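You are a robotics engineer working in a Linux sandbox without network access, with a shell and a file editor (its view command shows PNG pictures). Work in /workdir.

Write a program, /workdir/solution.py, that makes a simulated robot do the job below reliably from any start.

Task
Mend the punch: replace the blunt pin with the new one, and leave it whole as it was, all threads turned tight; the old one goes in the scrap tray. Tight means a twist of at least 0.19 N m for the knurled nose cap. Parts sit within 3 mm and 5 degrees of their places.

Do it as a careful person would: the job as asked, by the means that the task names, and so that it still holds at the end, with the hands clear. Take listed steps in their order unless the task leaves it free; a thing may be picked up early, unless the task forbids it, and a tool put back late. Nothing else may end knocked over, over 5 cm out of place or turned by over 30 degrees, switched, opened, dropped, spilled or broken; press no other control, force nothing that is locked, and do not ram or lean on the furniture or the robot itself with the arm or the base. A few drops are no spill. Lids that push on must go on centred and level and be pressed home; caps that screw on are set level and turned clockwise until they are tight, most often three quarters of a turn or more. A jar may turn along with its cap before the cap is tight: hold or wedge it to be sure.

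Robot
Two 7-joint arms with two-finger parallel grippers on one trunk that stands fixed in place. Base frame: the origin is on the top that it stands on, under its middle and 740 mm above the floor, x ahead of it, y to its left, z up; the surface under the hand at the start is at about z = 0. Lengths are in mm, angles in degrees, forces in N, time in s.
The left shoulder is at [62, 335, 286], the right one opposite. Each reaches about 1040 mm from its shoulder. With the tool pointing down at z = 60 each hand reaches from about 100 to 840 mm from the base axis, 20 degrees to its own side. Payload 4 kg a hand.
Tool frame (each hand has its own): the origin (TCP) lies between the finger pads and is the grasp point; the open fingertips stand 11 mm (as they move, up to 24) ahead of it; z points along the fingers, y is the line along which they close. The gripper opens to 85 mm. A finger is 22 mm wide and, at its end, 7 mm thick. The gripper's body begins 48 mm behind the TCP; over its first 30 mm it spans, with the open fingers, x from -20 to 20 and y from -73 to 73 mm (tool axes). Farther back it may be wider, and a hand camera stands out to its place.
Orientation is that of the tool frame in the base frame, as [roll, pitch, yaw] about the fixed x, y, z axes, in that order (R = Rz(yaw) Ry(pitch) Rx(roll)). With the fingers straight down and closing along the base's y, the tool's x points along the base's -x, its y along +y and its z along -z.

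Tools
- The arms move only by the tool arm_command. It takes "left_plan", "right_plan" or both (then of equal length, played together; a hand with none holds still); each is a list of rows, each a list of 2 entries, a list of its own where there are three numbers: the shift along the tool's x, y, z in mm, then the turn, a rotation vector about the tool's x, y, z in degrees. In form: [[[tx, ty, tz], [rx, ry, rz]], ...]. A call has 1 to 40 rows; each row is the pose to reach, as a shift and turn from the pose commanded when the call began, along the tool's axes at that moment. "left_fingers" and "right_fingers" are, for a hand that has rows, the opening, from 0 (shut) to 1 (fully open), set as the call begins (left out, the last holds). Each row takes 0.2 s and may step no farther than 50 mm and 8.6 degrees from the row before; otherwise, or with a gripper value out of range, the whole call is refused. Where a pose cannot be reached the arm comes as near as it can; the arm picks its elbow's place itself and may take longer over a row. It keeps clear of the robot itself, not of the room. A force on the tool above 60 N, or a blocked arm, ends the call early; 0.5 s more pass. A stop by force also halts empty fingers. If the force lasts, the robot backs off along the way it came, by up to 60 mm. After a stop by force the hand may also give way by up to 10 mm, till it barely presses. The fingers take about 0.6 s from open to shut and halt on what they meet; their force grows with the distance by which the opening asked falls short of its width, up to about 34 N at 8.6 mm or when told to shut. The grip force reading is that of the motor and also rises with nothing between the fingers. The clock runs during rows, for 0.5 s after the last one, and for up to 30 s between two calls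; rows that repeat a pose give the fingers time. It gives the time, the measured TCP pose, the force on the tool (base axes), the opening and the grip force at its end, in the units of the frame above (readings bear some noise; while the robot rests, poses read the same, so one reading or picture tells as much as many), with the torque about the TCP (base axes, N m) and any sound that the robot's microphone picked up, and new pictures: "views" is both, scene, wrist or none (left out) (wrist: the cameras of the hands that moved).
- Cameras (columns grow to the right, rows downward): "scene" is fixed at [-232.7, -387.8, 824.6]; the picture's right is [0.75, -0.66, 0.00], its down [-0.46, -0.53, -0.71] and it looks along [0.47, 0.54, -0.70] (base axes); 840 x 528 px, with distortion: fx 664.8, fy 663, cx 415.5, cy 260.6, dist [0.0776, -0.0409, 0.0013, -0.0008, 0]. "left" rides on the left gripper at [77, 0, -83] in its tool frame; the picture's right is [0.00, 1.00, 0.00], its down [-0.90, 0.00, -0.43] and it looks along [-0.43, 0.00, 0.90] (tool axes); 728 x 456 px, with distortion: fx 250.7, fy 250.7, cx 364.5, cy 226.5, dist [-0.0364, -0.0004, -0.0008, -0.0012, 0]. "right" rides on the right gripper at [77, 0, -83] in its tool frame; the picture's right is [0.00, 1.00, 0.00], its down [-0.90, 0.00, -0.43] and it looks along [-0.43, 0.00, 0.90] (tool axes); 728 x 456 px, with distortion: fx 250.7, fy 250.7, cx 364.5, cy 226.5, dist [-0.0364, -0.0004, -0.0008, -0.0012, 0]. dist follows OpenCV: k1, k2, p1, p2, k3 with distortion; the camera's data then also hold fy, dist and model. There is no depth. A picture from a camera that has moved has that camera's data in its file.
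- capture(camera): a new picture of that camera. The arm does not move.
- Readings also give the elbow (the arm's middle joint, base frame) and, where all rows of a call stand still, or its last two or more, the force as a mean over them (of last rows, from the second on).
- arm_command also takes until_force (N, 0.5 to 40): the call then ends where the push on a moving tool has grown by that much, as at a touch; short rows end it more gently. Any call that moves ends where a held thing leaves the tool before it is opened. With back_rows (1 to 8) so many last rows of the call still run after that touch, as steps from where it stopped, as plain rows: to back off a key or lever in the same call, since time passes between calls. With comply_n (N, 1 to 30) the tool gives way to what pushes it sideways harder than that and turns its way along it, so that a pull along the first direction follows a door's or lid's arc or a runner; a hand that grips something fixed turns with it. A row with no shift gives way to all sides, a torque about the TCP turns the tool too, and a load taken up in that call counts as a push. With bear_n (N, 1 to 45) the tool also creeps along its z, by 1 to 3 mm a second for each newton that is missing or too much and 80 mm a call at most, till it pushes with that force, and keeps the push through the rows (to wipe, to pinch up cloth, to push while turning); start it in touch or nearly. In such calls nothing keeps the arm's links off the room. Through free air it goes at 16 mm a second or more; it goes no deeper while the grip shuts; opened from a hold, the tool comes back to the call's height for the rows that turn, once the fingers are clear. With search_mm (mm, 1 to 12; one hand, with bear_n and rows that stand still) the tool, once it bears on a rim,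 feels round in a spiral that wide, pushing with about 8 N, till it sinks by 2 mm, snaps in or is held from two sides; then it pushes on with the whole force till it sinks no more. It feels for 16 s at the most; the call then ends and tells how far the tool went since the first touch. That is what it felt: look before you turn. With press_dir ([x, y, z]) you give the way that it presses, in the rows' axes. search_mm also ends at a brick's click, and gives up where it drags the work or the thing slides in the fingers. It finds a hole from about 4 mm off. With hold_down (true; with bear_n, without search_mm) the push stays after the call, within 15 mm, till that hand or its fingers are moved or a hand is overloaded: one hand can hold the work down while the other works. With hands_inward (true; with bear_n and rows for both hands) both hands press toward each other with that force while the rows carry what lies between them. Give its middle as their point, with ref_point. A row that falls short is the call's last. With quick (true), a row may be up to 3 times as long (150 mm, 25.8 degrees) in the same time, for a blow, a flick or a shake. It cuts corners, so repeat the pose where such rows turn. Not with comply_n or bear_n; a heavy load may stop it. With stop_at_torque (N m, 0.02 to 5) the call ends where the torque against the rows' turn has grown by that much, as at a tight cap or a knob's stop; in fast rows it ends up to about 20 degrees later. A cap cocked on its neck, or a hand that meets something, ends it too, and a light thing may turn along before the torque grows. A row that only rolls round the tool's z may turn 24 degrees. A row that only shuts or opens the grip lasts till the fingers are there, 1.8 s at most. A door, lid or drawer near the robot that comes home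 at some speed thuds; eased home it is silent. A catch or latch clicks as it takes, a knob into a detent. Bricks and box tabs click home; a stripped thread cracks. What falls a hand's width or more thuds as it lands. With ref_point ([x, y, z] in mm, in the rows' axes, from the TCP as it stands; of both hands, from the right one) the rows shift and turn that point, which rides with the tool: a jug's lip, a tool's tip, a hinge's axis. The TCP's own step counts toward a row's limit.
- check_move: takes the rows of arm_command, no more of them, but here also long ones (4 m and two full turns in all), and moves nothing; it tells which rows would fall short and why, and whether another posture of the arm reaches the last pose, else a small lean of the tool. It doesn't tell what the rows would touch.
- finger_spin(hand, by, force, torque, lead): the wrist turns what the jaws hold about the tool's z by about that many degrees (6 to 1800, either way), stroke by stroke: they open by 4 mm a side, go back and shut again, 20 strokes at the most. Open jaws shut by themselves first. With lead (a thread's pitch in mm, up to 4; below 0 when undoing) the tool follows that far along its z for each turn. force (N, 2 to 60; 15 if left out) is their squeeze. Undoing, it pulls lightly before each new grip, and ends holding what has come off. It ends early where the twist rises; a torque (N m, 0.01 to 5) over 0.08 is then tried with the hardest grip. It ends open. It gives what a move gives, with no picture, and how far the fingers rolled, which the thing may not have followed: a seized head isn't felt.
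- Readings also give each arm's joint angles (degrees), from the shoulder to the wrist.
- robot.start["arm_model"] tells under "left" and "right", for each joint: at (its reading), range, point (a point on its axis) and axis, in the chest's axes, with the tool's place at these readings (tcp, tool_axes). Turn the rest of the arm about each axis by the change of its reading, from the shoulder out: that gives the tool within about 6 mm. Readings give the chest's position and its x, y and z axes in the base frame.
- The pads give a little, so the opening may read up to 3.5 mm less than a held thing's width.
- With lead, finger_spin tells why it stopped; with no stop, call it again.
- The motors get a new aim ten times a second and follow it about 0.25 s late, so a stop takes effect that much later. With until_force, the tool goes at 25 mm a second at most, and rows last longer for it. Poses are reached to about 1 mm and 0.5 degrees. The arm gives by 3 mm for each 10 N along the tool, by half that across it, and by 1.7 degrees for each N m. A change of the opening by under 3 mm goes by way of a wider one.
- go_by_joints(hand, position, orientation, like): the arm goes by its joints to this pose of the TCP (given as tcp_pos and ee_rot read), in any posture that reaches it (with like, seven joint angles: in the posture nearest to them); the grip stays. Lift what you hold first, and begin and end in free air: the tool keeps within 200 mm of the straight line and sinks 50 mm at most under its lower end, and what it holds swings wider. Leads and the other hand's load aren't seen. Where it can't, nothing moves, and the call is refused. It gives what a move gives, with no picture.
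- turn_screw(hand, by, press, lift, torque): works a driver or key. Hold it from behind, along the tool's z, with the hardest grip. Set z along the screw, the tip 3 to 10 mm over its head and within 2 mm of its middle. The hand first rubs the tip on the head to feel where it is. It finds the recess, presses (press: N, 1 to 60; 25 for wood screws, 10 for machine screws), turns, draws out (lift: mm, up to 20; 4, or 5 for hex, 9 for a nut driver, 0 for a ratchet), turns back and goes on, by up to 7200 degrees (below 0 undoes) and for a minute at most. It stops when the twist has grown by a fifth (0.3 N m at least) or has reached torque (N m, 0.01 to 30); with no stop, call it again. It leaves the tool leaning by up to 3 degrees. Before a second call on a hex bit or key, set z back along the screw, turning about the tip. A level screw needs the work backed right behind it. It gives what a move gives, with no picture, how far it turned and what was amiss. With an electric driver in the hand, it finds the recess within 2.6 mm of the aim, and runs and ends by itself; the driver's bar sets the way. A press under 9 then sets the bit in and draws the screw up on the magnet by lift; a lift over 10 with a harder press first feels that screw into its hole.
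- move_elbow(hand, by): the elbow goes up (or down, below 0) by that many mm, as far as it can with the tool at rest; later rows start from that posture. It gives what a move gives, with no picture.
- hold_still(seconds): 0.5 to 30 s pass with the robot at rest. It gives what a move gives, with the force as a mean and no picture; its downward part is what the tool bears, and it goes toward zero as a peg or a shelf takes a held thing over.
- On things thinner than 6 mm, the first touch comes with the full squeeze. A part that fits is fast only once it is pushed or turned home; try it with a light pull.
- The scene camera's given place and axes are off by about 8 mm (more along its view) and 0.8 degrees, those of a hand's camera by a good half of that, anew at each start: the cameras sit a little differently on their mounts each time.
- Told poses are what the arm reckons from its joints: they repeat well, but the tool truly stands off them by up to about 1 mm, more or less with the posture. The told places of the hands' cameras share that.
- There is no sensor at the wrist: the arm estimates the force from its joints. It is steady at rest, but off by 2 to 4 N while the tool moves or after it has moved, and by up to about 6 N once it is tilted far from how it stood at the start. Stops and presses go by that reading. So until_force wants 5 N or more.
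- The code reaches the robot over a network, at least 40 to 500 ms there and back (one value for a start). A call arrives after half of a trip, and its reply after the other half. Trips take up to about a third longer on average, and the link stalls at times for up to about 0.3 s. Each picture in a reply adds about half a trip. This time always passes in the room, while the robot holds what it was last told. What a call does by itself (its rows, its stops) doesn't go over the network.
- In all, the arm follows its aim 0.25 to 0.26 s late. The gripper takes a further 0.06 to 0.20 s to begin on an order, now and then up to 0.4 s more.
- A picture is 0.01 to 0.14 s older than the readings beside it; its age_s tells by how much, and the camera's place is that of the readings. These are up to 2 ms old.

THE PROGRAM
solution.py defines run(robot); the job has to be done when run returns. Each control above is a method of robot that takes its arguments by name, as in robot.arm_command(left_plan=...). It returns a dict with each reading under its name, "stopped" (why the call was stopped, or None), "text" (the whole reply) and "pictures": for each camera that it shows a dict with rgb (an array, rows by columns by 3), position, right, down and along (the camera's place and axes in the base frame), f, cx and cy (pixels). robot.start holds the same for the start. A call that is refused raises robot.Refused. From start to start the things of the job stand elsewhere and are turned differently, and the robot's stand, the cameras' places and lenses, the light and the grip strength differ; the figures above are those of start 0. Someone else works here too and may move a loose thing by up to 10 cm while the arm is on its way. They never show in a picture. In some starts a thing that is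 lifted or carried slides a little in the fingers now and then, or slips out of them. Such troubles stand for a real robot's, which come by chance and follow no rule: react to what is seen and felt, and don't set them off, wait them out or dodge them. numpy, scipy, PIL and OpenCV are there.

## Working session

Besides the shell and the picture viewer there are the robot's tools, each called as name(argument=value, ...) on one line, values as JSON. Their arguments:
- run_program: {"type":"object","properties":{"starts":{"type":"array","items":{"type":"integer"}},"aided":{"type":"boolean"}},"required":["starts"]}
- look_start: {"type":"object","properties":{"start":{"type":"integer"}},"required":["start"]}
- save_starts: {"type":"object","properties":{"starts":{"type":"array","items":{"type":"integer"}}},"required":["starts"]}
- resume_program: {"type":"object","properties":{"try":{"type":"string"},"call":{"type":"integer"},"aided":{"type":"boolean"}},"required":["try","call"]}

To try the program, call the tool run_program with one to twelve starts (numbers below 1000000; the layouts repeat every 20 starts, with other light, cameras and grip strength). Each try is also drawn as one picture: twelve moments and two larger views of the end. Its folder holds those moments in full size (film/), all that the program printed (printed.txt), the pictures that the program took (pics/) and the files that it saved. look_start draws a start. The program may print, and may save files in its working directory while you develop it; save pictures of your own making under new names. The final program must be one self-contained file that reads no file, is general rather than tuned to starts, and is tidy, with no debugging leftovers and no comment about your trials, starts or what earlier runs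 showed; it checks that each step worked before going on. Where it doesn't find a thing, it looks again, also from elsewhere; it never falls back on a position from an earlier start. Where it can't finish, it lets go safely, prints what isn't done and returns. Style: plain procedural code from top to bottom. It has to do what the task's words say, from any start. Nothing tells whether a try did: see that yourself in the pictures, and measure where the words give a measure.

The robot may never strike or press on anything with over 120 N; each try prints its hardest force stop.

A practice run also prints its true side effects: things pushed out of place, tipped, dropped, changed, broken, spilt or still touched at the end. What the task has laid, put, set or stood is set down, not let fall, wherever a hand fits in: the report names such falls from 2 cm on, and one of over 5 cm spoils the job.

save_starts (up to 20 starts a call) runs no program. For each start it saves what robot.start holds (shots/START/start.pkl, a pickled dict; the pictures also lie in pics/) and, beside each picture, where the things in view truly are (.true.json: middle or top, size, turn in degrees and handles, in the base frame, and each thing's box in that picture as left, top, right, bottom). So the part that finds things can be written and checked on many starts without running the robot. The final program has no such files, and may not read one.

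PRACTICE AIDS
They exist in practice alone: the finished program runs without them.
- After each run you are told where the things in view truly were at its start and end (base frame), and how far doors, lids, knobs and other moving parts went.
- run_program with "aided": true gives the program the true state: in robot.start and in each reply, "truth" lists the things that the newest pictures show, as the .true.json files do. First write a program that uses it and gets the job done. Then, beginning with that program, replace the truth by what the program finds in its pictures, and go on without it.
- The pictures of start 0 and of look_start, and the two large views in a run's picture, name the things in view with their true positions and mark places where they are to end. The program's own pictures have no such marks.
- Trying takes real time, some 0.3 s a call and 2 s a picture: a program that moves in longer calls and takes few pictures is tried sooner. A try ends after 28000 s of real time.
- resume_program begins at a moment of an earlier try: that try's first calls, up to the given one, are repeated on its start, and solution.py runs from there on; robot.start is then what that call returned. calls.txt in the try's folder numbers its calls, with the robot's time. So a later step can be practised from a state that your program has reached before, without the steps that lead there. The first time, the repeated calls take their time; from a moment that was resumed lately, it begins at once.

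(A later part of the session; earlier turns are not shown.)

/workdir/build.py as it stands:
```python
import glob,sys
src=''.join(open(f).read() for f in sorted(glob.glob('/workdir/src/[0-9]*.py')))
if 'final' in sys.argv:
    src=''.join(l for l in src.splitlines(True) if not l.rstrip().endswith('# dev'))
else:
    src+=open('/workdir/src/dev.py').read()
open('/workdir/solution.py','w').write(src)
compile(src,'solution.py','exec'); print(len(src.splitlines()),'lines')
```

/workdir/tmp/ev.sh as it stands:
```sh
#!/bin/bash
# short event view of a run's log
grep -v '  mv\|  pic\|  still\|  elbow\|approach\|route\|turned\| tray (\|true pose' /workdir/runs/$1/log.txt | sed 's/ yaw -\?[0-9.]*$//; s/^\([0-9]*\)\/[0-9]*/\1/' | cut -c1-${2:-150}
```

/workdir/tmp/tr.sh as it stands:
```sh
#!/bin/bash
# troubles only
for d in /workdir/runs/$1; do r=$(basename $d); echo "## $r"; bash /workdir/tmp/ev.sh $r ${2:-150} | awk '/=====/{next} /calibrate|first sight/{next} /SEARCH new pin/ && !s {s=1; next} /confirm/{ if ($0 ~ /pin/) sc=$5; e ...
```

run_program(starts=[431,500,501,502,503,504,505,506,507,508,509,511], aided=true)

```text
start 431: the program ran to its end; ended at 30 s after 11 calls; force stops 0; side effects: none; picture: runs/039_start431/film.png
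truly, at the start (base frame, mm): new pin middle [482.0, -3.0, 40.0], turned -97.0 degrees; knurled nose cap middle [470.0, -97.0, 94.0], turned 0.0 degrees; blunt pin middle [470.0, -97.0, 97.0], turned 0.0 degrees; scrap tray top [710.0, -72.0, 4.0], turned 0.0 degrees; marking punch leaflet middle [452.0, 187.0, 133.0], turned -8.0 degrees
truly, at the end (base frame, mm): new pin middle [482.0, -3.0, 40.0], turned -97.0 degrees; knurled nose cap middle [470.0, -97.0, 94.0], turned 0.0 degrees; blunt pin middle [470.0, -97.0, 97.0], turned 0.0 degrees; scrap tray top [710.0, -72.0, 4.0], turned 0.0 degrees; marking punch leaflet middle [452.0, 187.0, 133.0], turned -8.0 degrees
Stopped: HOME OK. Not done: find the punch, the tray and the new pin; take the cap off; take the bush off; take the spring off; scrap the old pin; fit the new pin; fit the spring; fit the bush; fit the cap; tighten the cap.

start 500: the program ran to its end; ended at 23 s after 8 calls; force stops 0; side effects: none; picture: runs/039_start500/film.png
truly, at the start (base frame, mm): new pin middle [112.0, 82.0, 40.0], turned -89.0 degrees; knurled nose cap middle [203.0, 80.0, 94.0], turned -90.0 degrees; blunt pin middle [203.0, 80.0, 97.0], turned -90.0 degrees; scrap tray top [228.0, -160.0, 4.0], turned -90.0 degrees; marking punch leaflet middle [528.0, 160.0, 133.0], turned -95.0 degrees; scrap tray middle [228.0, -160.0, 14.0], turned -90.0 degrees
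truly, at the end (base frame, mm): new pin middle [112.0, 82.0, 40.0], turned -89.0 degrees; knurled nose cap middle [203.0, 80.0, 94.0], turned -90.0 degrees; blunt pin middle [203.0, 80.0, 97.0], turned -90.0 degrees; scrap tray top [228.0, -160.0, 4.0], turned -90.0 degrees; marking punch leaflet middle [528.0, 160.0, 133.0], turned -95.0 degrees; scrap tray middle [228.0, -160.0, 14.0], turned -90.0 degrees
Stopped: HOME OK. Not done: find the punch, the tray and the new pin; take the cap off; take the bush off; take the spring off; scrap the old pin; fit the new pin; fit the spring; fit the bush; fit the cap; tighten the cap.

start 501: the program ran to its end; ended at 22 s after 8 calls; force stops 0; side effects: none; picture: runs/039_start501/film.png
truly, at the start (base frame, mm): new pin middle [188.0, -89.0, 40.0], turned -91.0 degrees; knurled nose cap middle [153.0, -20.0, 94.0], turned -90.0 degrees; blunt pin middle [153.0, -20.0, 97.0], turned -90.0 degrees; scrap tray top [178.0, -260.0, 4.0], turned -90.0 degrees; marking punch leaflet middle [494.0, -79.0, 133.0], turned -92.0 degrees; scrap tray middle [178.0, -260.0, 14.0], turned -90.0 degrees
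truly, at the end (base frame, mm): new pin middle [188.0, -89.0, 40.0], turned -91.0 degrees; knurled nose cap middle [153.0, -20.0, 94.0], turned -90.0 degrees; blunt pin middle [153.0, -20.0, 97.0], turned -90.0 degrees; scrap tray top [178.0, -260.0, 4.0], turned -90.0 degrees; marking punch leaflet middle [494.0, -79.0, 133.0], turned -92.0 degrees
Stopped: HOME OK. Not done: find the punch, the tray and the new pin; take the cap off; take the bush off; take the spring off; scrap the old pin; fit the new pin; fit the spring; fit the bush; fit the cap; tighten the cap.

start 502: the program ran to its end; ended at 24 s after 8 calls; force stops 0; side effects: none; picture: runs/039_start502/film.png
truly, at the start (base frame, mm): new pin middle [256.0, 208.0, 40.0], turned 126.0 degrees; knurled nose cap middle [203.0, -20.0, 94.0], turned -90.0 degrees; blunt pin middle [203.0, -20.0, 97.0], turned -90.0 degrees; scrap tray top [228.0, -260.0, 4.0], turned -90.0 degrees; marking punch leaflet middle [617.0, 113.0, 133.0], turned -85.0 degrees; scrap tray middle [228.0, -260.0, 14.0], turned -90.0 degrees
truly, at the end (base frame, mm): new pin middle [256.0, 208.0, 40.0], turned 126.0 degrees; knurled nose cap middle [203.0, -20.0, 94.0], turned -90.0 degrees; blunt pin middle [203.0, -20.0, 97.0], turned -90.0 degrees; scrap tray top [228.0, -260.0, 4.0], turned -90.0 degrees; marking punch leaflet middle [617.0, 113.0, 133.0], turned -85.0 degrees; scrap tray middle [228.0, -260.0, 14.0], turned -90.0 degrees
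Stopped: HOME OK. Not done: find the punch, the tray and the new pin; take the cap off; take the bush off; take the spring off; scrap the old pin; fit the new pin; fit the spring; fit the bush; fit the cap; tighten the cap.

start 503: the program ran to its end; ended at 23 s after 8 calls; force stops 0; side effects: none; picture: runs/039_start503/film.png
truly, at the start (base frame, mm): new pin middle [265.0, -2.0, 40.0], turned 69.0 degrees; knurled nose cap middle [253.0, -70.0, 94.0], turned -90.0 degrees; blunt pin middle [253.0, -70.0, 97.0], turned -90.0 degrees; scrap tray top [278.0, -310.0, 4.0], turned -90.0 degrees; marking punch leaflet middle [558.0, -35.0, 133.0], turned -97.0 degrees; scrap tray middle [278.0, -310.0, 14.0], turned -90.0 degrees
truly, at the end (base frame, mm): new pin middle [265.0, -2.0, 40.0], turned 69.0 degrees; knurled nose cap middle [253.0, -70.0, 94.0], turned -90.0 degrees; blunt pin middle [253.0, -70.0, 97.0], turned -90.0 degrees; scrap tray top [278.0, -310.0, 4.0], turned -90.0 degrees; marking punch leaflet middle [558.0, -35.0, 133.0], turned -97.0 degrees; scrap tray middle [278.0, -310.0, 14.0], turned -90.0 degrees
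Stopped: HOME OK. Not done: find the punch, the tray and the new pin; take the cap off; take the bush off; take the spring off; scrap the old pin; fit the new pin; fit the spring; fit the bush; fit the cap; tighten the cap.

start 504: the program ran to its end; ended at 22 s after 8 calls; force stops 0; side effects: none; picture: runs/039_start504/film.png
truly, at the start (base frame, mm): new pin middle [150.0, 95.0, 40.0], turned 11.0 degrees; knurled nose cap middle [203.0, 130.0, 94.0], turned -90.0 degrees; blunt pin middle [203.0, 130.0, 97.0], turned -90.0 degrees; scrap tray top [228.0, -110.0, 4.0], turned -90.0 degrees; marking punch leaflet middle [581.0, 144.0, 133.0], turned -94.0 degrees; scrap tray middle [228.0, -110.0, 14.0], turned -90.0 degrees
truly, at the end (base frame, mm): new pin middle [150.0, 95.0, 40.0], turned 11.0 degrees; knurled nose cap middle [203.0, 130.0, 94.0], turned -90.0 degrees; blunt pin middle [203.0, 130.0, 97.0], turned -90.0 degrees; scrap tray top [228.0, -110.0, 4.0], turned -90.0 degrees; marking punch leaflet middle [581.0, 144.0, 133.0], turned -94.0 degrees
Stopped: HOME OK. Not done: find the punch, the tray and the new pin; take the cap off; take the bush off; take the spring off; scrap the old pin; fit the new pin; fit the spring; fit the bush; fit the cap; tighten the cap.

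start 505: the program ran to its end; ended at 22 s after 8 calls; force stops 0; side effects: none; picture: runs/039_start505/film.png
truly, at the start (base frame, mm): new pin middle [94.0, 125.0, 40.0], turned 45.0 degrees; knurled nose cap middle [203.0, 130.0, 94.0], turned -90.0 degrees; blunt pin middle [203.0, 130.0, 97.0], turned -90.0 degrees; scrap tray top [228.0, -110.0, 4.0], turned -90.0 degrees; marking punch leaflet middle [570.0, 29.0, 133.0], turned -85.0 degrees; scrap tray middle [228.0, -110.0, 14.0], turned -90.0 degrees
truly, at the end (base frame, mm): new pin middle [94.0, 125.0, 40.0], turned 45.0 degrees; knurled nose cap middle [203.0, 130.0, 94.0], turned -90.0 degrees; blunt pin middle [203.0, 130.0, 97.0], turned -90.0 degrees; scrap tray top [228.0, -110.0, 4.0], turned -90.0 degrees; marking punch leaflet middle [570.0, 29.0, 133.0], turned -85.0 degrees
Stopped: HOME OK. Not done: find the punch, the tray and the new pin; take the cap off; take the bush off; take the spring off; scrap the old pin; fit the new pin; fit the spring; fit the bush; fit the cap; tighten the cap.

start 506: the program ran to its end; ended at 24 s after 8 calls; force stops 0; side effects: none; picture: runs/039_start506/film.png
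truly, at the start (base frame, mm): new pin middle [155.0, 12.0, 40.0], turned -156.0 degrees; knurled nose cap middle [203.0, 80.0, 94.0], turned -90.0 degrees; blunt pin middle [203.0, 80.0, 97.0], turned -90.0 degrees; scrap tray top [228.0, -160.0, 4.0], turned -90.0 degrees; marking punch leaflet middle [557.0, -52.0, 133.0], turned -70.0 degrees; scrap tray middle [228.0, -160.0, 14.0], turned -90.0 degrees
truly, at the end (base frame, mm): new pin middle [155.0, 12.0, 40.0], turned -156.0 degrees; knurled nose cap middle [203.0, 80.0, 94.0], turned -90.0 degrees; blunt pin middle [203.0, 80.0, 97.0], turned -90.0 degrees; scrap tray top [228.0, -160.0, 4.0], turned -90.0 degrees; marking punch leaflet middle [557.0, -52.0, 133.0], turned -70.0 degrees; scrap tray middle [228.0, -160.0, 14.0], turned -90.0 degrees
Stopped: HOME OK. Not done: find the punch, the tray and the new pin; take the cap off; take the bush off; take the spring off; scrap the old pin; fit the new pin; fit the spring; fit the bush; fit the cap; tighten the cap.

start 507: the program ran to its end; ended at 23 s after 8 calls; force stops 0; side effects: none; picture: runs/039_start507/film.png
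truly, at the start (base frame, mm): new pin middle [286.0, 201.0, 40.0], turned -88.0 degrees; knurled nose cap middle [203.0, 130.0, 94.0], turned -90.0 degrees; blunt pin middle [203.0, 130.0, 97.0], turned -90.0 degrees; scrap tray top [228.0, -110.0, 4.0], turned -90.0 degrees; marking punch leaflet middle [555.0, 198.0, 133.0], turned -107.0 degrees; scrap tray middle [228.0, -110.0, 14.0], turned -90.0 degrees
truly, at the end (base frame, mm): new pin middle [286.0, 201.0, 40.0], turned -88.0 degrees; knurled nose cap middle [203.0, 130.0, 94.0], turned -90.0 degrees; blunt pin middle [203.0, 130.0, 97.0], turned -90.0 degrees; scrap tray top [228.0, -110.0, 4.0], turned -90.0 degrees; marking punch leaflet middle [555.0, 198.0, 133.0], turned -107.0 degrees
Stopped: HOME OK. Not done: find the punch, the tray and the new pin; take the cap off; take the bush off; take the spring off; scrap the old pin; fit the new pin; fit the spring; fit the bush; fit the cap; tighten the cap.

start 508: the program ran to its end; ended at 23 s after 8 calls; force stops 0; side effects: none; picture: runs/039_start508/film.png
truly, at the start (base frame, mm): new pin middle [220.0, 51.0, 40.0], turned 156.0 degrees; knurled nose cap middle [153.0, -70.0, 94.0], turned -90.0 degrees; blunt pin middle [153.0, -70.0, 97.0], turned -90.0 degrees; scrap tray top [178.0, -310.0, 4.0], turned -90.0 degrees; marking punch leaflet middle [488.0, 10.0, 133.0], turned -104.0 degrees; scrap tray middle [178.0, -310.0, 14.0], turned -90.0 degrees
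truly, at the end (base frame, mm): new pin middle [220.0, 51.0, 40.0], turned 156.0 degrees; knurled nose cap middle [153.0, -70.0, 94.0], turned -90.0 degrees; blunt pin middle [153.0, -70.0, 97.0], turned -90.0 degrees; scrap tray top [178.0, -310.0, 4.0], turned -90.0 degrees; marking punch leaflet middle [488.0, 10.0, 133.0], turned -104.0 degrees
Stopped: HOME OK. Not done: find the punch, the tray and the new pin; take the cap off; take the bush off; take the spring off; scrap the old pin; fit the new pin; fit the spring; fit the bush; fit the cap; tighten the cap.

start 509: the program ran to its end; ended at 25 s after 8 calls; force stops 0; side effects: none; picture: runs/039_start509/film.png
truly, at the start (base frame, mm): new pin middle [145.0, 19.0, 40.0], turned 177.0 degrees; knurled nose cap middle [253.0, -20.0, 94.0], turned -90.0 degrees; blunt pin middle [253.0, -20.0, 97.0], turned -90.0 degrees; scrap tray top [278.0, -260.0, 4.0], turned -90.0 degrees; marking punch leaflet middle [528.0, -105.0, 133.0], turned -106.0 degrees; scrap tray middle [278.0, -260.0, 14.0], turned -90.0 degrees
truly, at the end (base frame, mm): new pin middle [145.0, 19.0, 40.0], turned 177.0 degrees; knurled nose cap middle [253.0, -20.0, 94.0], turned -90.0 degrees; blunt pin middle [253.0, -20.0, 97.0], turned -90.0 degrees; scrap tray top [278.0, -260.0, 4.0], turned -90.0 degrees; marking punch leaflet middle [528.0, -105.0, 133.0], turned -106.0 degrees; scrap tray middle [278.0, -260.0, 14.0], turned -90.0 degrees
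Stopped: HOME OK. Not done: find the punch, the tray and the new pin; take the cap off; take the bush off; take the spring off; scrap the old pin; fit the new pin; fit the spring; fit the bush; fit the cap; tighten the cap.

start 511: the program ran to its end; ended at 24 s after 8 calls; force stops 0; side effects: none; picture: runs/039_start511/film.png
truly, at the start (base frame, mm): new pin middle [482.0, -3.0, 40.0], turned -97.0 degrees; knurled nose cap middle [470.0, -97.0, 94.0], turned 0.0 degrees; blunt pin middle [470.0, -97.0, 97.0], turned 0.0 degrees; scrap tray top [710.0, -72.0, 4.0], turned 0.0 degrees; marking punch leaflet middle [452.0, 187.0, 133.0], turned -8.0 degrees
truly, at the end (base frame, mm): new pin middle [482.0, -3.0, 40.0], turned -97.0 degrees; knurled nose cap middle [470.0, -97.0, 94.0], turned 0.0 degrees; blunt pin middle [470.0, -97.0, 97.0], turned 0.0 degrees; scrap tray top [710.0, -72.0, 4.0], turned 0.0 degrees; marking punch leaflet middle [452.0, 187.0, 133.0], turned -8.0 degrees
Stopped: HOME OK. Not done: find the punch, the tray and the new pin; take the cap off; take the bush off; take the spring off; scrap the old pin; fit the new pin; fit the spring; fit the bush; fit the cap; tighten the cap.
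```

```bash
cd /workdir && cut -c1-200 runs/039_start431/log.txt; grep -c REFUSED runs/039*/log.txt | tr '\n' ' '; grep -h "posture" runs/039*/log.txt | grep -v "None$"; bash tmp/tr.sh '038_start41[2-9]' 140 | grep -v "posture\|edges\|INJECTED" | head -150
```

```text
0/0 ===== find the punch, the tray and the new pin
1/0   mv l [367.5 80.0 322.8] [180 0] e [0.00 0.00 0.00] F [-1.00 -0.10 1.10] Tz 0.04 g 85.1 j [25 13 -18 89 4 78 137] {'left_fingers': 1.0} 
2/0   mv l [367.5 80.0 350.0] [-180 0] e [0.20 -0.30 -0.10] F [-2.30 -1.30 -0.70] Tz 0.08 g 85.1 j [24 13 -18 85 4 83 137]  
4/0   mv r [433.7 -328.1 289.5] [-180 0] e [0.00 -0.10 -0.10] F [-1.00 1.30 0.40] Tz -0.04 g 85.1 j [-53 41 -94 97 41 88 135] {'right_fingers': 1.0} 
5/0   mv r [433.7 -328.1 350.0] [-180 0] e [-0.60 0.20 0.20] F [-0.50 0.70 -1.00] Tz 0.02 g 85.1 j [-53 37 -97 88 37 96 139]  
5/0 REFUSED posture right [-53 37 -97 88 37 96 139]
9/0   mv r [456.7 -294.0 410.1] [-180 0] e [0.40 -0.20 -0.55] F [-4.2 1.10 0.40] Tz 0.09 g 85.1 j [-26 16 -43 73 11 95 164]  
19/0   posture right [479.7 -259.8 350.1] [8 16 -1 80 0 84 -10] (171.8 -319.1 691.1) None
27/0   posture left [480.5 260.5 349.4] [10 16 2 80 -1 84 -9] (172.2 314.9 690.9) None
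27/0 STUCK HOME OK
29/0   mv l [480.5 260.5 349.4] [0 0] e [0.00 -0.10 0.00] F [-0.80 -0.50 -0.10] Tz 0.21 g 60.5 j [11 16 2 80 0 84 -9] {'left_fingers': 0.7058823529411765} 
30/0   mv l [480.5 260.5 349.4] [0 0] e [0.00 -0.10 0.00] F [-1.00 -1.10 -0.20] Tz 0.19 g 60.5 j [11 16 2 80 0 84 -9]  
runs/039_start431/log.txt:1 runs/039_start500/log.txt:0 runs/039_start501/log.txt:0 runs/039_start502/log.txt:0 runs/039_start503/log.txt:0 runs/039_start504/log.txt:0 runs/039_start505/log.txt:0 runs/039_start506/log.txt:0 runs/039_start507/log.txt:0 runs/039_start508/log.txt:0 runs/039_start509/log.txt:0 runs/039_start511/log.txt:0 5/0 REFUSED posture right [-53 37 -97 88 37 96 139]
## 038_start412
173 DROPPED cap [328.4 28.3 121.3]
186 SEARCH cap [328.4 28.3 0.00] (16 17 18) ((330.0 -5.0 19.0) 90 -171.0)
186 sighting cap (1.37 [330.1 -5.9 18.5] [0.15 -0.99 0.00]) TRUE [330.0, -5.0, 19.0] tilt 90
234 DROPPED spring [203.0 28.6 147.2]
264 SEARCH spring [203.0 28.6 0.00] (21 22 23) ((202.0 30.0 91.0) 0 -91.0)
329 in tray 0.56 ([221.4 -209.6 12.7] [-0.00 1.00 -0.10]) TRUE [221.0, -207.0, 13.0] tilt 95
385 DROPPED spring [208.1 29.0 153.8]
403 SEARCH spring [208.1 29.0 0.00] (33 34 35) ((203.0 30.0 91.0) 0 -103.0)
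428 DROPPED bush [202.9 28.7 133.4]
445 SEARCH bush [202.9 28.7 0.00] (38 39 40) ((203.0 30.0 110.0) 0 -91.0)
511 DROPPED cap [212.7 33.4 172.0]
531 SEARCH cap [212.7 33.4 0.00] (49 50 51) ((206.0 31.0 111.0) 15 -151.0)
531 on punch cap 0.38 3.5 TRUE [206.0, 31.0, 111.0] tilt 15
531 askew cap 1.01 [205.9 31.6 109.6] [0.23 0.07 0.97] TRUE [206.0, 31.0, 111.0] tilt 15
## 038_start413
196 DROPPED bush [328.7 107.2 100.0]
210 SEARCH bush [328.7 107.2 0.00] (18 19 20) ((455.0 232.0 8.0) 180 2.00)
210 sighting bush (1.20 [455.7 232.4 8.0] [0.00 0.00 1.00]) TRUE [455.0, 232.0, 8.0] tilt 180
268   closer bush (1.28 [455.2 230.1 8.0] [0.00 0.00 1.00]) TRUE [455.0, 232.0, 8.0] tilt 180
353 in tray 0.31 ([213.1 -185.0 12.7] [0.30 -0.95 -0.10]) TRUE [212.0, -203.0, 13.0] tilt 95
382 SEARCH old pin [228.0 -209.0 0.00] (34 35 36) ((212.0 -203.0 13.0) 95 -6.0)
382 sighting old pin (0.90 [213.4 -202.5 12.7] [0.02 1.00 -0.10]) TRUE [212.0, -203.0, 13.0] tilt 95
403 DROPPED new pin [203.5 31.0 161.6]
431 SEARCH new pin [203.5 31.0 0.00] (38 39 40) ((213.0 172.0 9.0) 95 180.0)
431 on punch new pin 0.02 5.0 TRUE [213.0, 172.0, 9.0] tilt 95
431 askew new pin 0.10 [207.0 33.6 84.1] [0.37 0.16 0.92] TRUE [213.0, 172.0, 9.0] tilt 95
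431 sighting new pin (0.86 [213.9 172.2 8.7] [0.01 1.00 -0.10]) TRUE [213.0, 172.0, 9.0] tilt 95
459   closer new pin (0.81 [213.4 172.8 8.7] [0.01 1.00 -0.10]) TRUE [213.0, 172.0, 9.0] tilt 95
555 DROPPED spring [228.7 45.7 168.9]
582 SEARCH spring [228.7 45.7 0.00] (51 52 53) ((312.0 71.0 10.0) 90 33.0)
582 on punch spring -0.04 -2.00 TRUE [312.0, 71.0, 10.0] tilt 90
582 askew spring 0.35 [207.5 39.5 46.8] [0.43 0.90 0.06] TRUE [312.0, 71.0, 10.0] tilt 90
582 sighting spring (1.08 [312.7 73.1 11.5] [-0.52 0.82 -0.24]) TRUE [312.0, 71.0, 10.0] tilt 90
598   closer spring (1.10 [313.0 72.8 10.6] [-0.55 0.83 -0.10]) TRUE [312.0, 71.0, 10.0] tilt 90
## 038_start414
279 in tray 0.53 ([228.9 -210.1 14.6] [-0.03 0.98 0.21]) TRUE [228.0, -208.0, 13.0] tilt 95
329 DROPPED spring [229.0 51.0 169.4]
357 SEARCH spring [229.0 51.0 0.00] (28 29 30) ((436.0 286.0 10.0) 90 75.0)
357 on punch spring -0.06 -3.0 TRUE [436.0, 286.0, 10.0] tilt 90
357 askew spring 0.23 [201.0 36.6 47.0] [-0.63 0.77 -0.13] TRUE [436.0, 286.0, 10.0] tilt 90
357 sighting spring (0.80 [436.2 283.8 10.5] [0.94 -0.35 0.00]) TRUE [436.0, 286.0, 10.0] tilt 90
416   closer spring (1.27 [434.8 285.3 10.5] [-0.96 0.27 -0.06]) TRUE [436.0, 286.0, 10.0] tilt 90
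531 DROPPED bush [204.6 182.0 99.9]
544 SEARCH bush [204.6 182.0 0.00] (47 48 49) ((206.0 185.0 8.0) 0 -88.0)
544 sighting bush (1.21 [206.6 185.4 8.0] [0.00 0.00 1.00]) TRUE [206.0, 185.0, 8.0] tilt 0
589 DROPPED cap [331.6 29.3 120.6]
605 SEARCH cap [331.6 29.3 0.00] (54 55 56) ((330.0 30.0 29.0) 0 -107.0)
605 sighting cap (1.18 [330.6 30.8 29.0] [0.00 0.00 1.00]) TRUE [330.0, 30.0, 29.0] tilt 0
627 DROPPED cap [202.6 36.8 171.6]
654 SEARCH cap [202.6 36.8 0.00] (59 60 61) ((203.0 30.0 100.0) 0 -88.0)
## 038_start415
214 DROPPED bush [253.6 -18.8 146.0]
229 SEARCH bush [253.6 -18.8 0.00] (18 19 20) ((253.0 -20.0 110.0) 0 -90.0)
344 in tray 0.55 ([277.7 -254.8 12.7] [0.02 1.00 -0.10]) TRUE [276.0, -255.0, 13.0] tilt 95
372 DROPPED new pin [253.0 -18.4 108.5]
403 SEARCH new pin [253.0 -18.4 0.00] (29 30 31) ((253.0 -20.0 97.0) 0 -54.0)
480 SEARCH bush [404.0 107.9 0.00] (36 37 38) ((315.0 102.0 8.0) 0 43.0)
480 sighting bush (1.22 [316.0 103.0 8.0] [0.00 0.00 1.00]) TRUE [315.0, 102.0, 8.0] tilt 0
512   closer bush (1.23 [315.5 102.9 8.0] [0.00 0.00 1.00]) TRUE [315.0, 102.0, 8.0] tilt 0
## 038_start416
203 DROPPED bush [303.7 169.6 163.4]
216 SEARCH bush [303.7 169.6 0.00] (18 19 20) ((230.0 198.0 8.0) 0 -161.0)
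216 sighting bush (1.35 [229.8 197.8 8.0] [0.00 0.00 1.00]) TRUE [230.0, 198.0, 8.0] tilt 0
234   closer bush (1.33 [230.0 197.7 8.0] [0.00 0.00 1.00]) TRUE [230.0, 198.0, 8.0] tilt 0
305 in tray 0.53 ([221.2 -157.0 13.1] [-0.00 1.00 -0.10]) TRUE [221.0, -156.0, 13.0] tilt 95
328 DROPPED new pin [206.2 82.0 121.9]
343 SEARCH new pin [206.2 82.0 0.00] (30 31 32) ((192.0 74.0 109.0) 21 -114.0)
343 on punch new pin 0.10 3.0 TRUE [192.0, 74.0, 109.0] tilt 21
343 askew new pin 0.69 [191.8 74.1 107.4] [-0.32 -0.18 0.93] TRUE [192.0, 74.0, 109.0] tilt 21
391 DROPPED spring [290.6 166.2 166.8]
409 SEARCH spring [290.6 166.2 0.00] (36 37 38) ((352.0 229.0 11.0) 0 -91.0)
409 sighting spring (1.18 [351.8 228.9 11.0] [0.00 0.00 1.00]) TRUE [352.0, 229.0, 11.0] tilt 0
433   closer spring (1.20 [352.3 229.2 11.0] [0.00 0.00 1.00]) TRUE [352.0, 229.0, 11.0] tilt 0
520 DROPPED cap [209.2 83.8 172.1]
535 SEARCH cap [209.2 83.8 0.00] (50 51 52) ((203.0 80.0 100.0) 0 88.0)
## 038_start417
165 DROPPED cap [377.3 -94.7 181.2]
178 SEARCH cap [377.3 -94.7 0.00] (16 17 18) ((344.0 -55.0 19.0) 90 -9.0)
178 sighting cap (1.26 [343.1 -55.5 18.5] [0.14 0.99 0.00]) TRUE [344.0, -55.0, 19.0] tilt 90
229 DROPPED spring [351.8 55.3 103.0]
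250 SEARCH spring [351.8 55.3 0.00] (21 22 23) ((335.0 70.0 10.0) 90 -134.0)
250 sighting spring (1.24 [334.4 70.0 10.5] [0.66 -0.75 0.00]) TRUE [335.0, 70.0, 10.0] tilt 90
284 in tray 0.53 ([279.7 -306.8 12.9] [0.02 1.00 0.04]) TRUE [280.0, -307.0, 13.0] tilt 95
289 confirm new pin 0.58 [234.7 -0.98 40.0] [0.00 0.00 1.00] shift [-1.50 0.00 0.00] TRUE [237.0, -1.0, 40.0] tilt 0
308 DROPPED new pin [251.7 -69.3 111.6]
324 SEARCH new pin [251.7 -69.3 0.00] (28 29 30) ((243.0 -67.0 109.0) 16 -110.0)
324 on punch new pin 0.12 5.0 TRUE [243.0, -67.0, 109.0] tilt 16
324 askew new pin 0.66 [242.2 -67.3 108.4] [-0.29 0.05 0.96] TRUE [243.0, -67.0, 109.0] tilt 16
350 on punch new pin 0.26 5.0 TRUE [253.0, -70.0, 97.0] tilt 0
376 SEARCH new pin [252.2 -70.0 0.00] (33 34 35) ((253.0 -70.0 97.0) 0 -117.0)
490 DROPPED bush [259.0 -68.1 151.4]
504 SEARCH bush [259.0 -68.1 0.00] (44 45 46) ((257.0 -69.0 132.0) 29 -75.0)
504 on punch bush 0.32 14.0 TRUE [257.0, -69.0, 132.0] tilt 29
504 askew bush 1.09 [256.3 -69.0 130.8] [0.46 0.15 0.87] TRUE [257.0, -69.0, 132.0] tilt 29
## 038_start418
283 in tray 0.54 ([219.7 -204.1 12.7] [0.01 1.00 -0.10]) TRUE [218.0, -204.0, 13.0] tilt 95
302 DROPPED new pin [203.0 31.2 161.9]
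328 SEARCH new pin [203.0 31.2 0.00] (25 26 27) ((215.0 180.0 9.0) 95 -175.0)
328 on punch new pin 0.02 5.0 TRUE [215.0, 180.0, 9.0] tilt 95
328 askew new pin 0.18 [203.4 32.8 76.7] [0.28 0.34 0.90] TRUE [215.0, 180.0, 9.0] tilt 95
328 sighting new pin (0.96 [215.5 179.1 8.7] [0.01 1.00 -0.10]) TRUE [215.0, 180.0, 9.0] tilt 95
356   closer new pin (1.00 [215.4 180.2 8.7] [0.02 1.00 -0.10]) TRUE [215.0, 180.0, 9.0] tilt 95
504 DROPPED bush [203.8 30.6 165.2]
516 SEARCH bush [203.8 30.6 0.00] (41 42 43) ((271.0 -34.0 11.0) 90 -21.0)
516 on punch bush -0.06 5.0 TRUE [271.0, -34.0, 11.0] tilt 90
516 askew bush 0.17 [213.6 28.1 47.0] [-0.99 0.15 0.00] TRUE [271.0, -34.0, 11.0] tilt 90
516 sighting bush (1.20 [271.5 -32.4 11.0] [0.37 0.93 0.00]) TRUE [271.0, -34.0, 11.0] tilt 90
530   closer bush (1.11 [271.9 -32.7 11.0] [-0.35 -0.94 0.00]) TRUE [271.0, -34.0, 11.0] tilt 90
## 038_start419
103 SEARCH new pin [222.1 233.3 0.00] (16 17 18) ((222.0 234.0 9.0) 95 -129.0)
103 sighting new pin (0.91 [223.2 234.1 8.7] [-0.96 0.25 -0.10]) TRUE [222.0, 234.0, 9.0] tilt 95
196 DROPPED cap [328.5 -96.1 221.0]
213 SEARCH cap [328.5 -96.1 0.00] (19 20 21) ((307.0 -89.0 19.0) 90 -96.0)
213 sighting cap (1.31 [307.5 -89.7 18.5] [1.00 -0.08 0.00]) TRUE [307.0, -89.0, 19.0] tilt 90
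315 in tray 0.55 ([224.1 -312.2 12.7] [-0.02 1.00 -0.10]) TRUE [223.0, -311.0, 13.0] tilt 95
340 DROPPED new pin [405.6 119.7 131.1]
354 SEARCH new pin [405.6 119.7 0.00] (29 30 31) ((346.0 111.0 9.0) 95 -108.0)
354 sighting new pin (0.82 [347.9 111.0 8.7] [-0.99 0.12 -0.10]) TRUE [346.0, 111.0, 9.0] tilt 95
383 DROPPED new pin [356.5 109.4 103.3]
397 SEARCH new pin [356.5 109.4 0.00] (33 34 35) ((217.0 94.0 9.0) 95 -45.0)
397 sighting new pin (0.81 [223.6 93.1 8.7] [-0.75 -0.66 -0.10]) TRUE [217.0, 94.0, 9.0] tilt 95
415   closer new pin (0.84 [217.8 93.8 8.7] [-0.83 -0.56 -0.10]) TRUE [217.0, 94.0, 9.0] tilt 95
433 DROPPED new pin [215.6 93.7 101.4]
452 SEARCH new pin [215.6 93.7 0.00] (40 41 42) ((209.0 89.0 9.0) 95 -49.0)
452 sighting new pin (0.84 [209.8 88.1 8.7] [-0.83 -0.55 -0.10]) TRUE [209.0, 89.0, 9.0] tilt 95
556 DROPPED spring [202.8 -68.6 153.9]
576 SEARCH spring [202.8 -68.6 0.00] (51 52 53) ((203.0 -70.0 91.0) 0 -92.0)
```

```bash
cd /workdir && grep INJ runs/038_start419/log.txt; awk -F/ '($1>=354 && $1<=384) || ($1>=415 && $1<=434) || ($1>=452 && $1<=490)' runs/038_start419/log.txt | grep -v "route\|still" | cut -c1-250
```

```text
196/12 INJECTED drop cap [328.5 -96.1 221.0]
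340/19 INJECTED drop new pin [405.6 119.7 131.1]
556/35 INJECTED perch spring [-0.15 2.01 0.00]
354/19   mv l [392.2 104.9 178.0] [-132 0] e [0.13 -0.07 0.30] F [0.30 0.20 1.10] Tz 0.18 g 85.1 j [31 21 -3 106 2 52 97]  
354/19   pic 31
354/19 SEARCH new pin [405.6 119.7 0.00] (29 30 31) ((346.0 111.0 9.0) 95 -108.0)
354/21 sighting new pin (0.82 [347.9 111.0 8.7] [-0.99 0.12 -0.10]) TRUE [346.0, 111.0, 9.0] tilt 95 yaw -108.0
354/21 approach left 167.7 [340.0 111.9 25.5] -6.8 0.00
360/21   mv l [366.1 108.4 146.8] [-69 0] e [-0.63 0.34 -0.04] F [1.20 -0.50 0.10] Tz 0.15 g 85.1 j [43 22 10 113 -5 46 39]  
362/21   mv l [340.0 111.9 115.5] [-7 0] e [0.08 0.71 -0.34] F [1.80 0.10 0.50] Tz 0.21 g 85.1 j [57 24 25 120 -16 39 -14]  
364/21   mv l [340.1 112.2 115.4] [-7 0] e [0.24 0.15 0.13] F [1.50 0.30 0.20] Tz 0.19 g 27.8 j [57 24 25 120 -16 39 -14] {'left_fingers': 0.32941176470588235} 
364/21   pic 32
364/21 confirm new pin 0.83 [348.5 110.7 8.7] [-0.99 0.12 -0.10] shift [0.60 -0.30 0.00] TRUE [346.0, 111.0, 9.0] tilt 95 yaw -108.0
366/21   mv l [340.6 111.6 115.4] [-7 0] e [0.28 -0.19 0.33] F [1.60 0.40 -0.40] Tz 0.21 g 27.8 j [57 24 25 120 -16 39 -14]  
371/21   mv l [340.6 111.6 25.5] [-7 0] e [0.38 0.11 -0.56] F [-0.30 0.80 1.50] Tz 0.17 g 27.8 j [50 36 17 124 -26 23 -4] {'until_force': 7.0} 
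373/21   mv l [340.6 111.6 25.5] [-7 0] e [0.38 0.11 -0.36] F [-0.50 0.90 1.80] Tz 0.18 g 11.8 j [50 36 17 124 -26 23 -4] {'left_fingers': 0.0} 
374/21   mv l [340.6 111.6 33.5] [-7 0] e [0.18 0.31 -0.46] F [0.20 -0.30 -1.40] Tz 0.13 g 11.8 j [51 35 18 124 -26 24 -5]  
376/21   mv l [340.6 111.6 117.1] [-7 0] e [-0.22 0.51 -0.27] F [-0.20 0.40 -0.70] Tz 0.03 g 11.8 j [58 24 26 120 -16 39 -13]  
376/25 approach left 57.6 [423.8 100.4 27.4] 45.0 -5.4
380/25   mv l [340.6 111.6 119.4] [-7 0] e [0.18 -0.29 0.15] F [0.10 0.40 -0.20] Tz 0.21 g 11.8 j [58 23 26 120 -16 40 -14]  
381/25   mv l [423.8 100.4 119.4] [-1 0] e [-74.4 9.4 0.15] F [-0.10 1.10 -0.10] Tz 0.09 g 0.00 j [58 24 27 118 -17 41 -18]  (stopped in row 3 (left hand): the held thing left the tool; the commanded pose is now the measured one)
383/25 DROPPED new pin [356.5 109.4 103.3]
415/27   mv l [205.3 85.0 178.0] [-157 0] e [-0.07 -0.32 0.10] F [0.60 1.00 0.00] Tz 0.10 g 84.7 j [58 8 -2 126 1 47 96]  
415/27   pic 38
415/28   closer new pin (0.84 [217.8 93.8 8.7] [-0.83 -0.56 -0.10]) TRUE [217.0, 94.0, 9.0] tilt 95 yaw -45.0
415/28 approach left 173.4 [211.2 89.4 25.5] -146.0 0.00
418/28   mv l [211.2 89.4 115.5] [-146 0] e [0.48 -0.07 0.16] F [-0.80 0.90 2.00] Tz 0.20 g 84.7 j [58 16 0 132 1 32 88]  
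420/28   mv l [211.5 89.3 115.6] [-146 0] e [-0.06 0.06 0.38] F [-1.00 1.10 0.70] Tz 0.20 g 28.1 j [58 16 0 132 1 32 88] {'left_fingers': 0.32941176470588235} 
420/28   pic 39
420/28 confirm new pin 1.13 [216.3 93.8 8.7] [-0.83 -0.56 -0.10] shift [-1.50 0.00 0.00] TRUE [217.0, 94.0, 9.0] tilt 95 yaw -45.0
422/28   mv l [209.7 89.4 115.6] [-146 0] e [0.28 0.13 0.28] F [-0.40 1.40 0.20] Tz 0.19 g 28.1 j [58 16 0 132 1 32 87]  
427/28   mv l [209.7 89.4 25.5] [-146 0] e [0.28 0.33 0.34] F [-0.70 -0.60 -0.30] Tz 0.14 g 28.1 j [58 32 0 137 1 11 88] {'until_force': 7.0} 
429/28   mv l [209.7 89.4 25.5] [-146 0] e [0.18 0.33 0.44] F [-0.50 -0.40 -0.20] Tz 0.15 g 11.8 j [59 32 0 137 1 11 88] {'left_fingers': 0.0} 
430/28   mv l [209.7 89.4 33.5] [-146 0] e [0.28 0.53 -0.36] F [-0.90 0.70 -0.40] Tz 0.09 g 11.8 j [58 30 0 137 1 13 88]  
432/28   mv l [209.7 89.4 118.1] [-146 0] e [-0.42 0.23 0.60] F [0.20 0.10 -0.40] Tz 0.11 g 0.00 j [59 15 1 132 0 33 88]  (stopped in row 5 (left hand): the held thing left the tool; the commanded pose is now the measured one)
433/28 DROPPED new pin [215.6 93.7 101.4]
452/28   mv l [197.1 86.1 178.0] [-158 0] e [0.01 -0.00 -0.10] F [1.90 -0.30 -0.40] Tz 0.22 g 85.1 j [66 7 6 127 -1 46 98]  
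452/28   pic 42
452/28 SEARCH new pin [215.6 93.7 0.00] (40 41 42) ((209.0 89.0 9.0) 95 -49.0)
452/30 sighting new pin (0.84 [209.8 88.1 8.7] [-0.83 -0.55 -0.10]) TRUE [209.0, 89.0, 9.0] tilt 95 yaw -49.0
452/30 approach left 173.3 [203.1 83.7 25.5] -146.3 0.00
456/30   mv l [203.1 83.7 115.5] [-146 0] e [0.26 0.19 0.16] F [0.20 0.00 1.00] Tz 0.12 g 85.1 j [68 16 10 132 -5 33 92]  
458/30   mv l [203.3 83.8 115.6] [-146 0] e [0.23 -0.01 -0.02] F [-0.20 0.40 0.30] Tz 0.13 g 28.1 j [68 16 10 132 -5 32 92] {'left_fingers': 0.32941176470588235} 
458/30   pic 43
458/31 confirm new pin 1.15 [209.2 88.4 8.7] [-0.83 -0.55 -0.10] shift [-0.60 0.30 0.00] TRUE [209.0, 89.0, 9.0] tilt 95 yaw -49.0
460/31   mv l [202.5 84.0 115.6] [-146 0] e [-0.54 -0.11 -0.22] F [0.50 0.20 0.30] Tz 0.16 g 28.1 j [68 16 10 132 -5 32 92]  
465/31   mv l [202.5 84.0 25.5] [-146 0] e [0.06 0.19 0.14] F [0.50 -0.50 1.90] Tz 0.21 g 28.1 j [62 32 4 137 -9 11 95] {'until_force': 7.0} 
467/31   mv l [202.5 84.0 25.5] [-146 0] e [-0.04 0.29 0.14] F [0.60 -0.80 1.70] Tz 0.23 g 11.5 j [62 32 4 137 -9 11 95] {'left_fingers': 0.0} 
468/31   mv l [202.5 84.0 33.5] [-146 0] e [-0.04 -0.11 0.34] F [-0.40 -0.30 -1.30] Tz 0.11 g 11.5 j [63 30 4 137 -8 13 95]  
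470/31   mv l [202.5 84.0 117.8] [-146 0] e [-0.24 0.09 0.33] F [0.00 0.60 -1.00] Tz 0.08 g 11.5 j [68 15 10 132 -5 33 92]  
470/34 approach left 56.4 [423.7 100.3 28.1] -135.0 5.4
474/34   mv l [202.5 84.0 150.1] [-146 0] e [0.06 -0.01 0.23] F [-0.70 -0.50 -1.50] Tz 0.08 g 11.5 j [69 11 10 129 -3 40 90]  
477/34   mv l [423.7 100.3 150.1] [-135 5] e [0.69 0.73 -0.67] F [-1.50 0.00 -0.90] Tz 0.12 g 11.5 j [40 28 16 102 -16 54 120]  
478/34   mv l [423.7 100.3 120.1] [-135 5] e [-0.01 -0.07 0.63] F [0.30 -0.90 -0.50] Tz 0.31 g 11.5 j [39 31 15 104 -17 49 121]  
478/34   pic 44 new pin believed [428.1 104.6 103.1] TRUE [428.0, 105.0, 102.0] tilt 90 yaw -45.0
483/34   mv l [423.7 100.3 40.1] [-135 5] e [-0.21 -0.57 0.23] F [0.80 0.00 0.20] Tz 0.12 g 11.5 j [36 39 12 108 -21 37 125] {'until_force': 7.0} 
486/34   mv l [423.7 100.3 20.1] [-135 5] e [-0.21 -0.17 7.7] F [0.30 -0.60 0.80] Tz 0.12 g 11.5 j [36 41 11 108 -22 35 125] {'until_force': 6} (stopped in row 9 (left hand): the force on the tool changed by as much as was asked; the commanded pose n
489/34   mv l [423.5 100.1 27.8] [-135 5] e [0.10 0.00 -0.10] F [0.70 -0.60 0.40] Tz 0.13 g 28.5 j [36 41 11 108 -21 35 125] {'left_fingers': 0.32941176470588235} 
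```

```bash
cd /workdir && echo '{}' > tmp/dev.json; python build.py
```

```text
1676 lines
```

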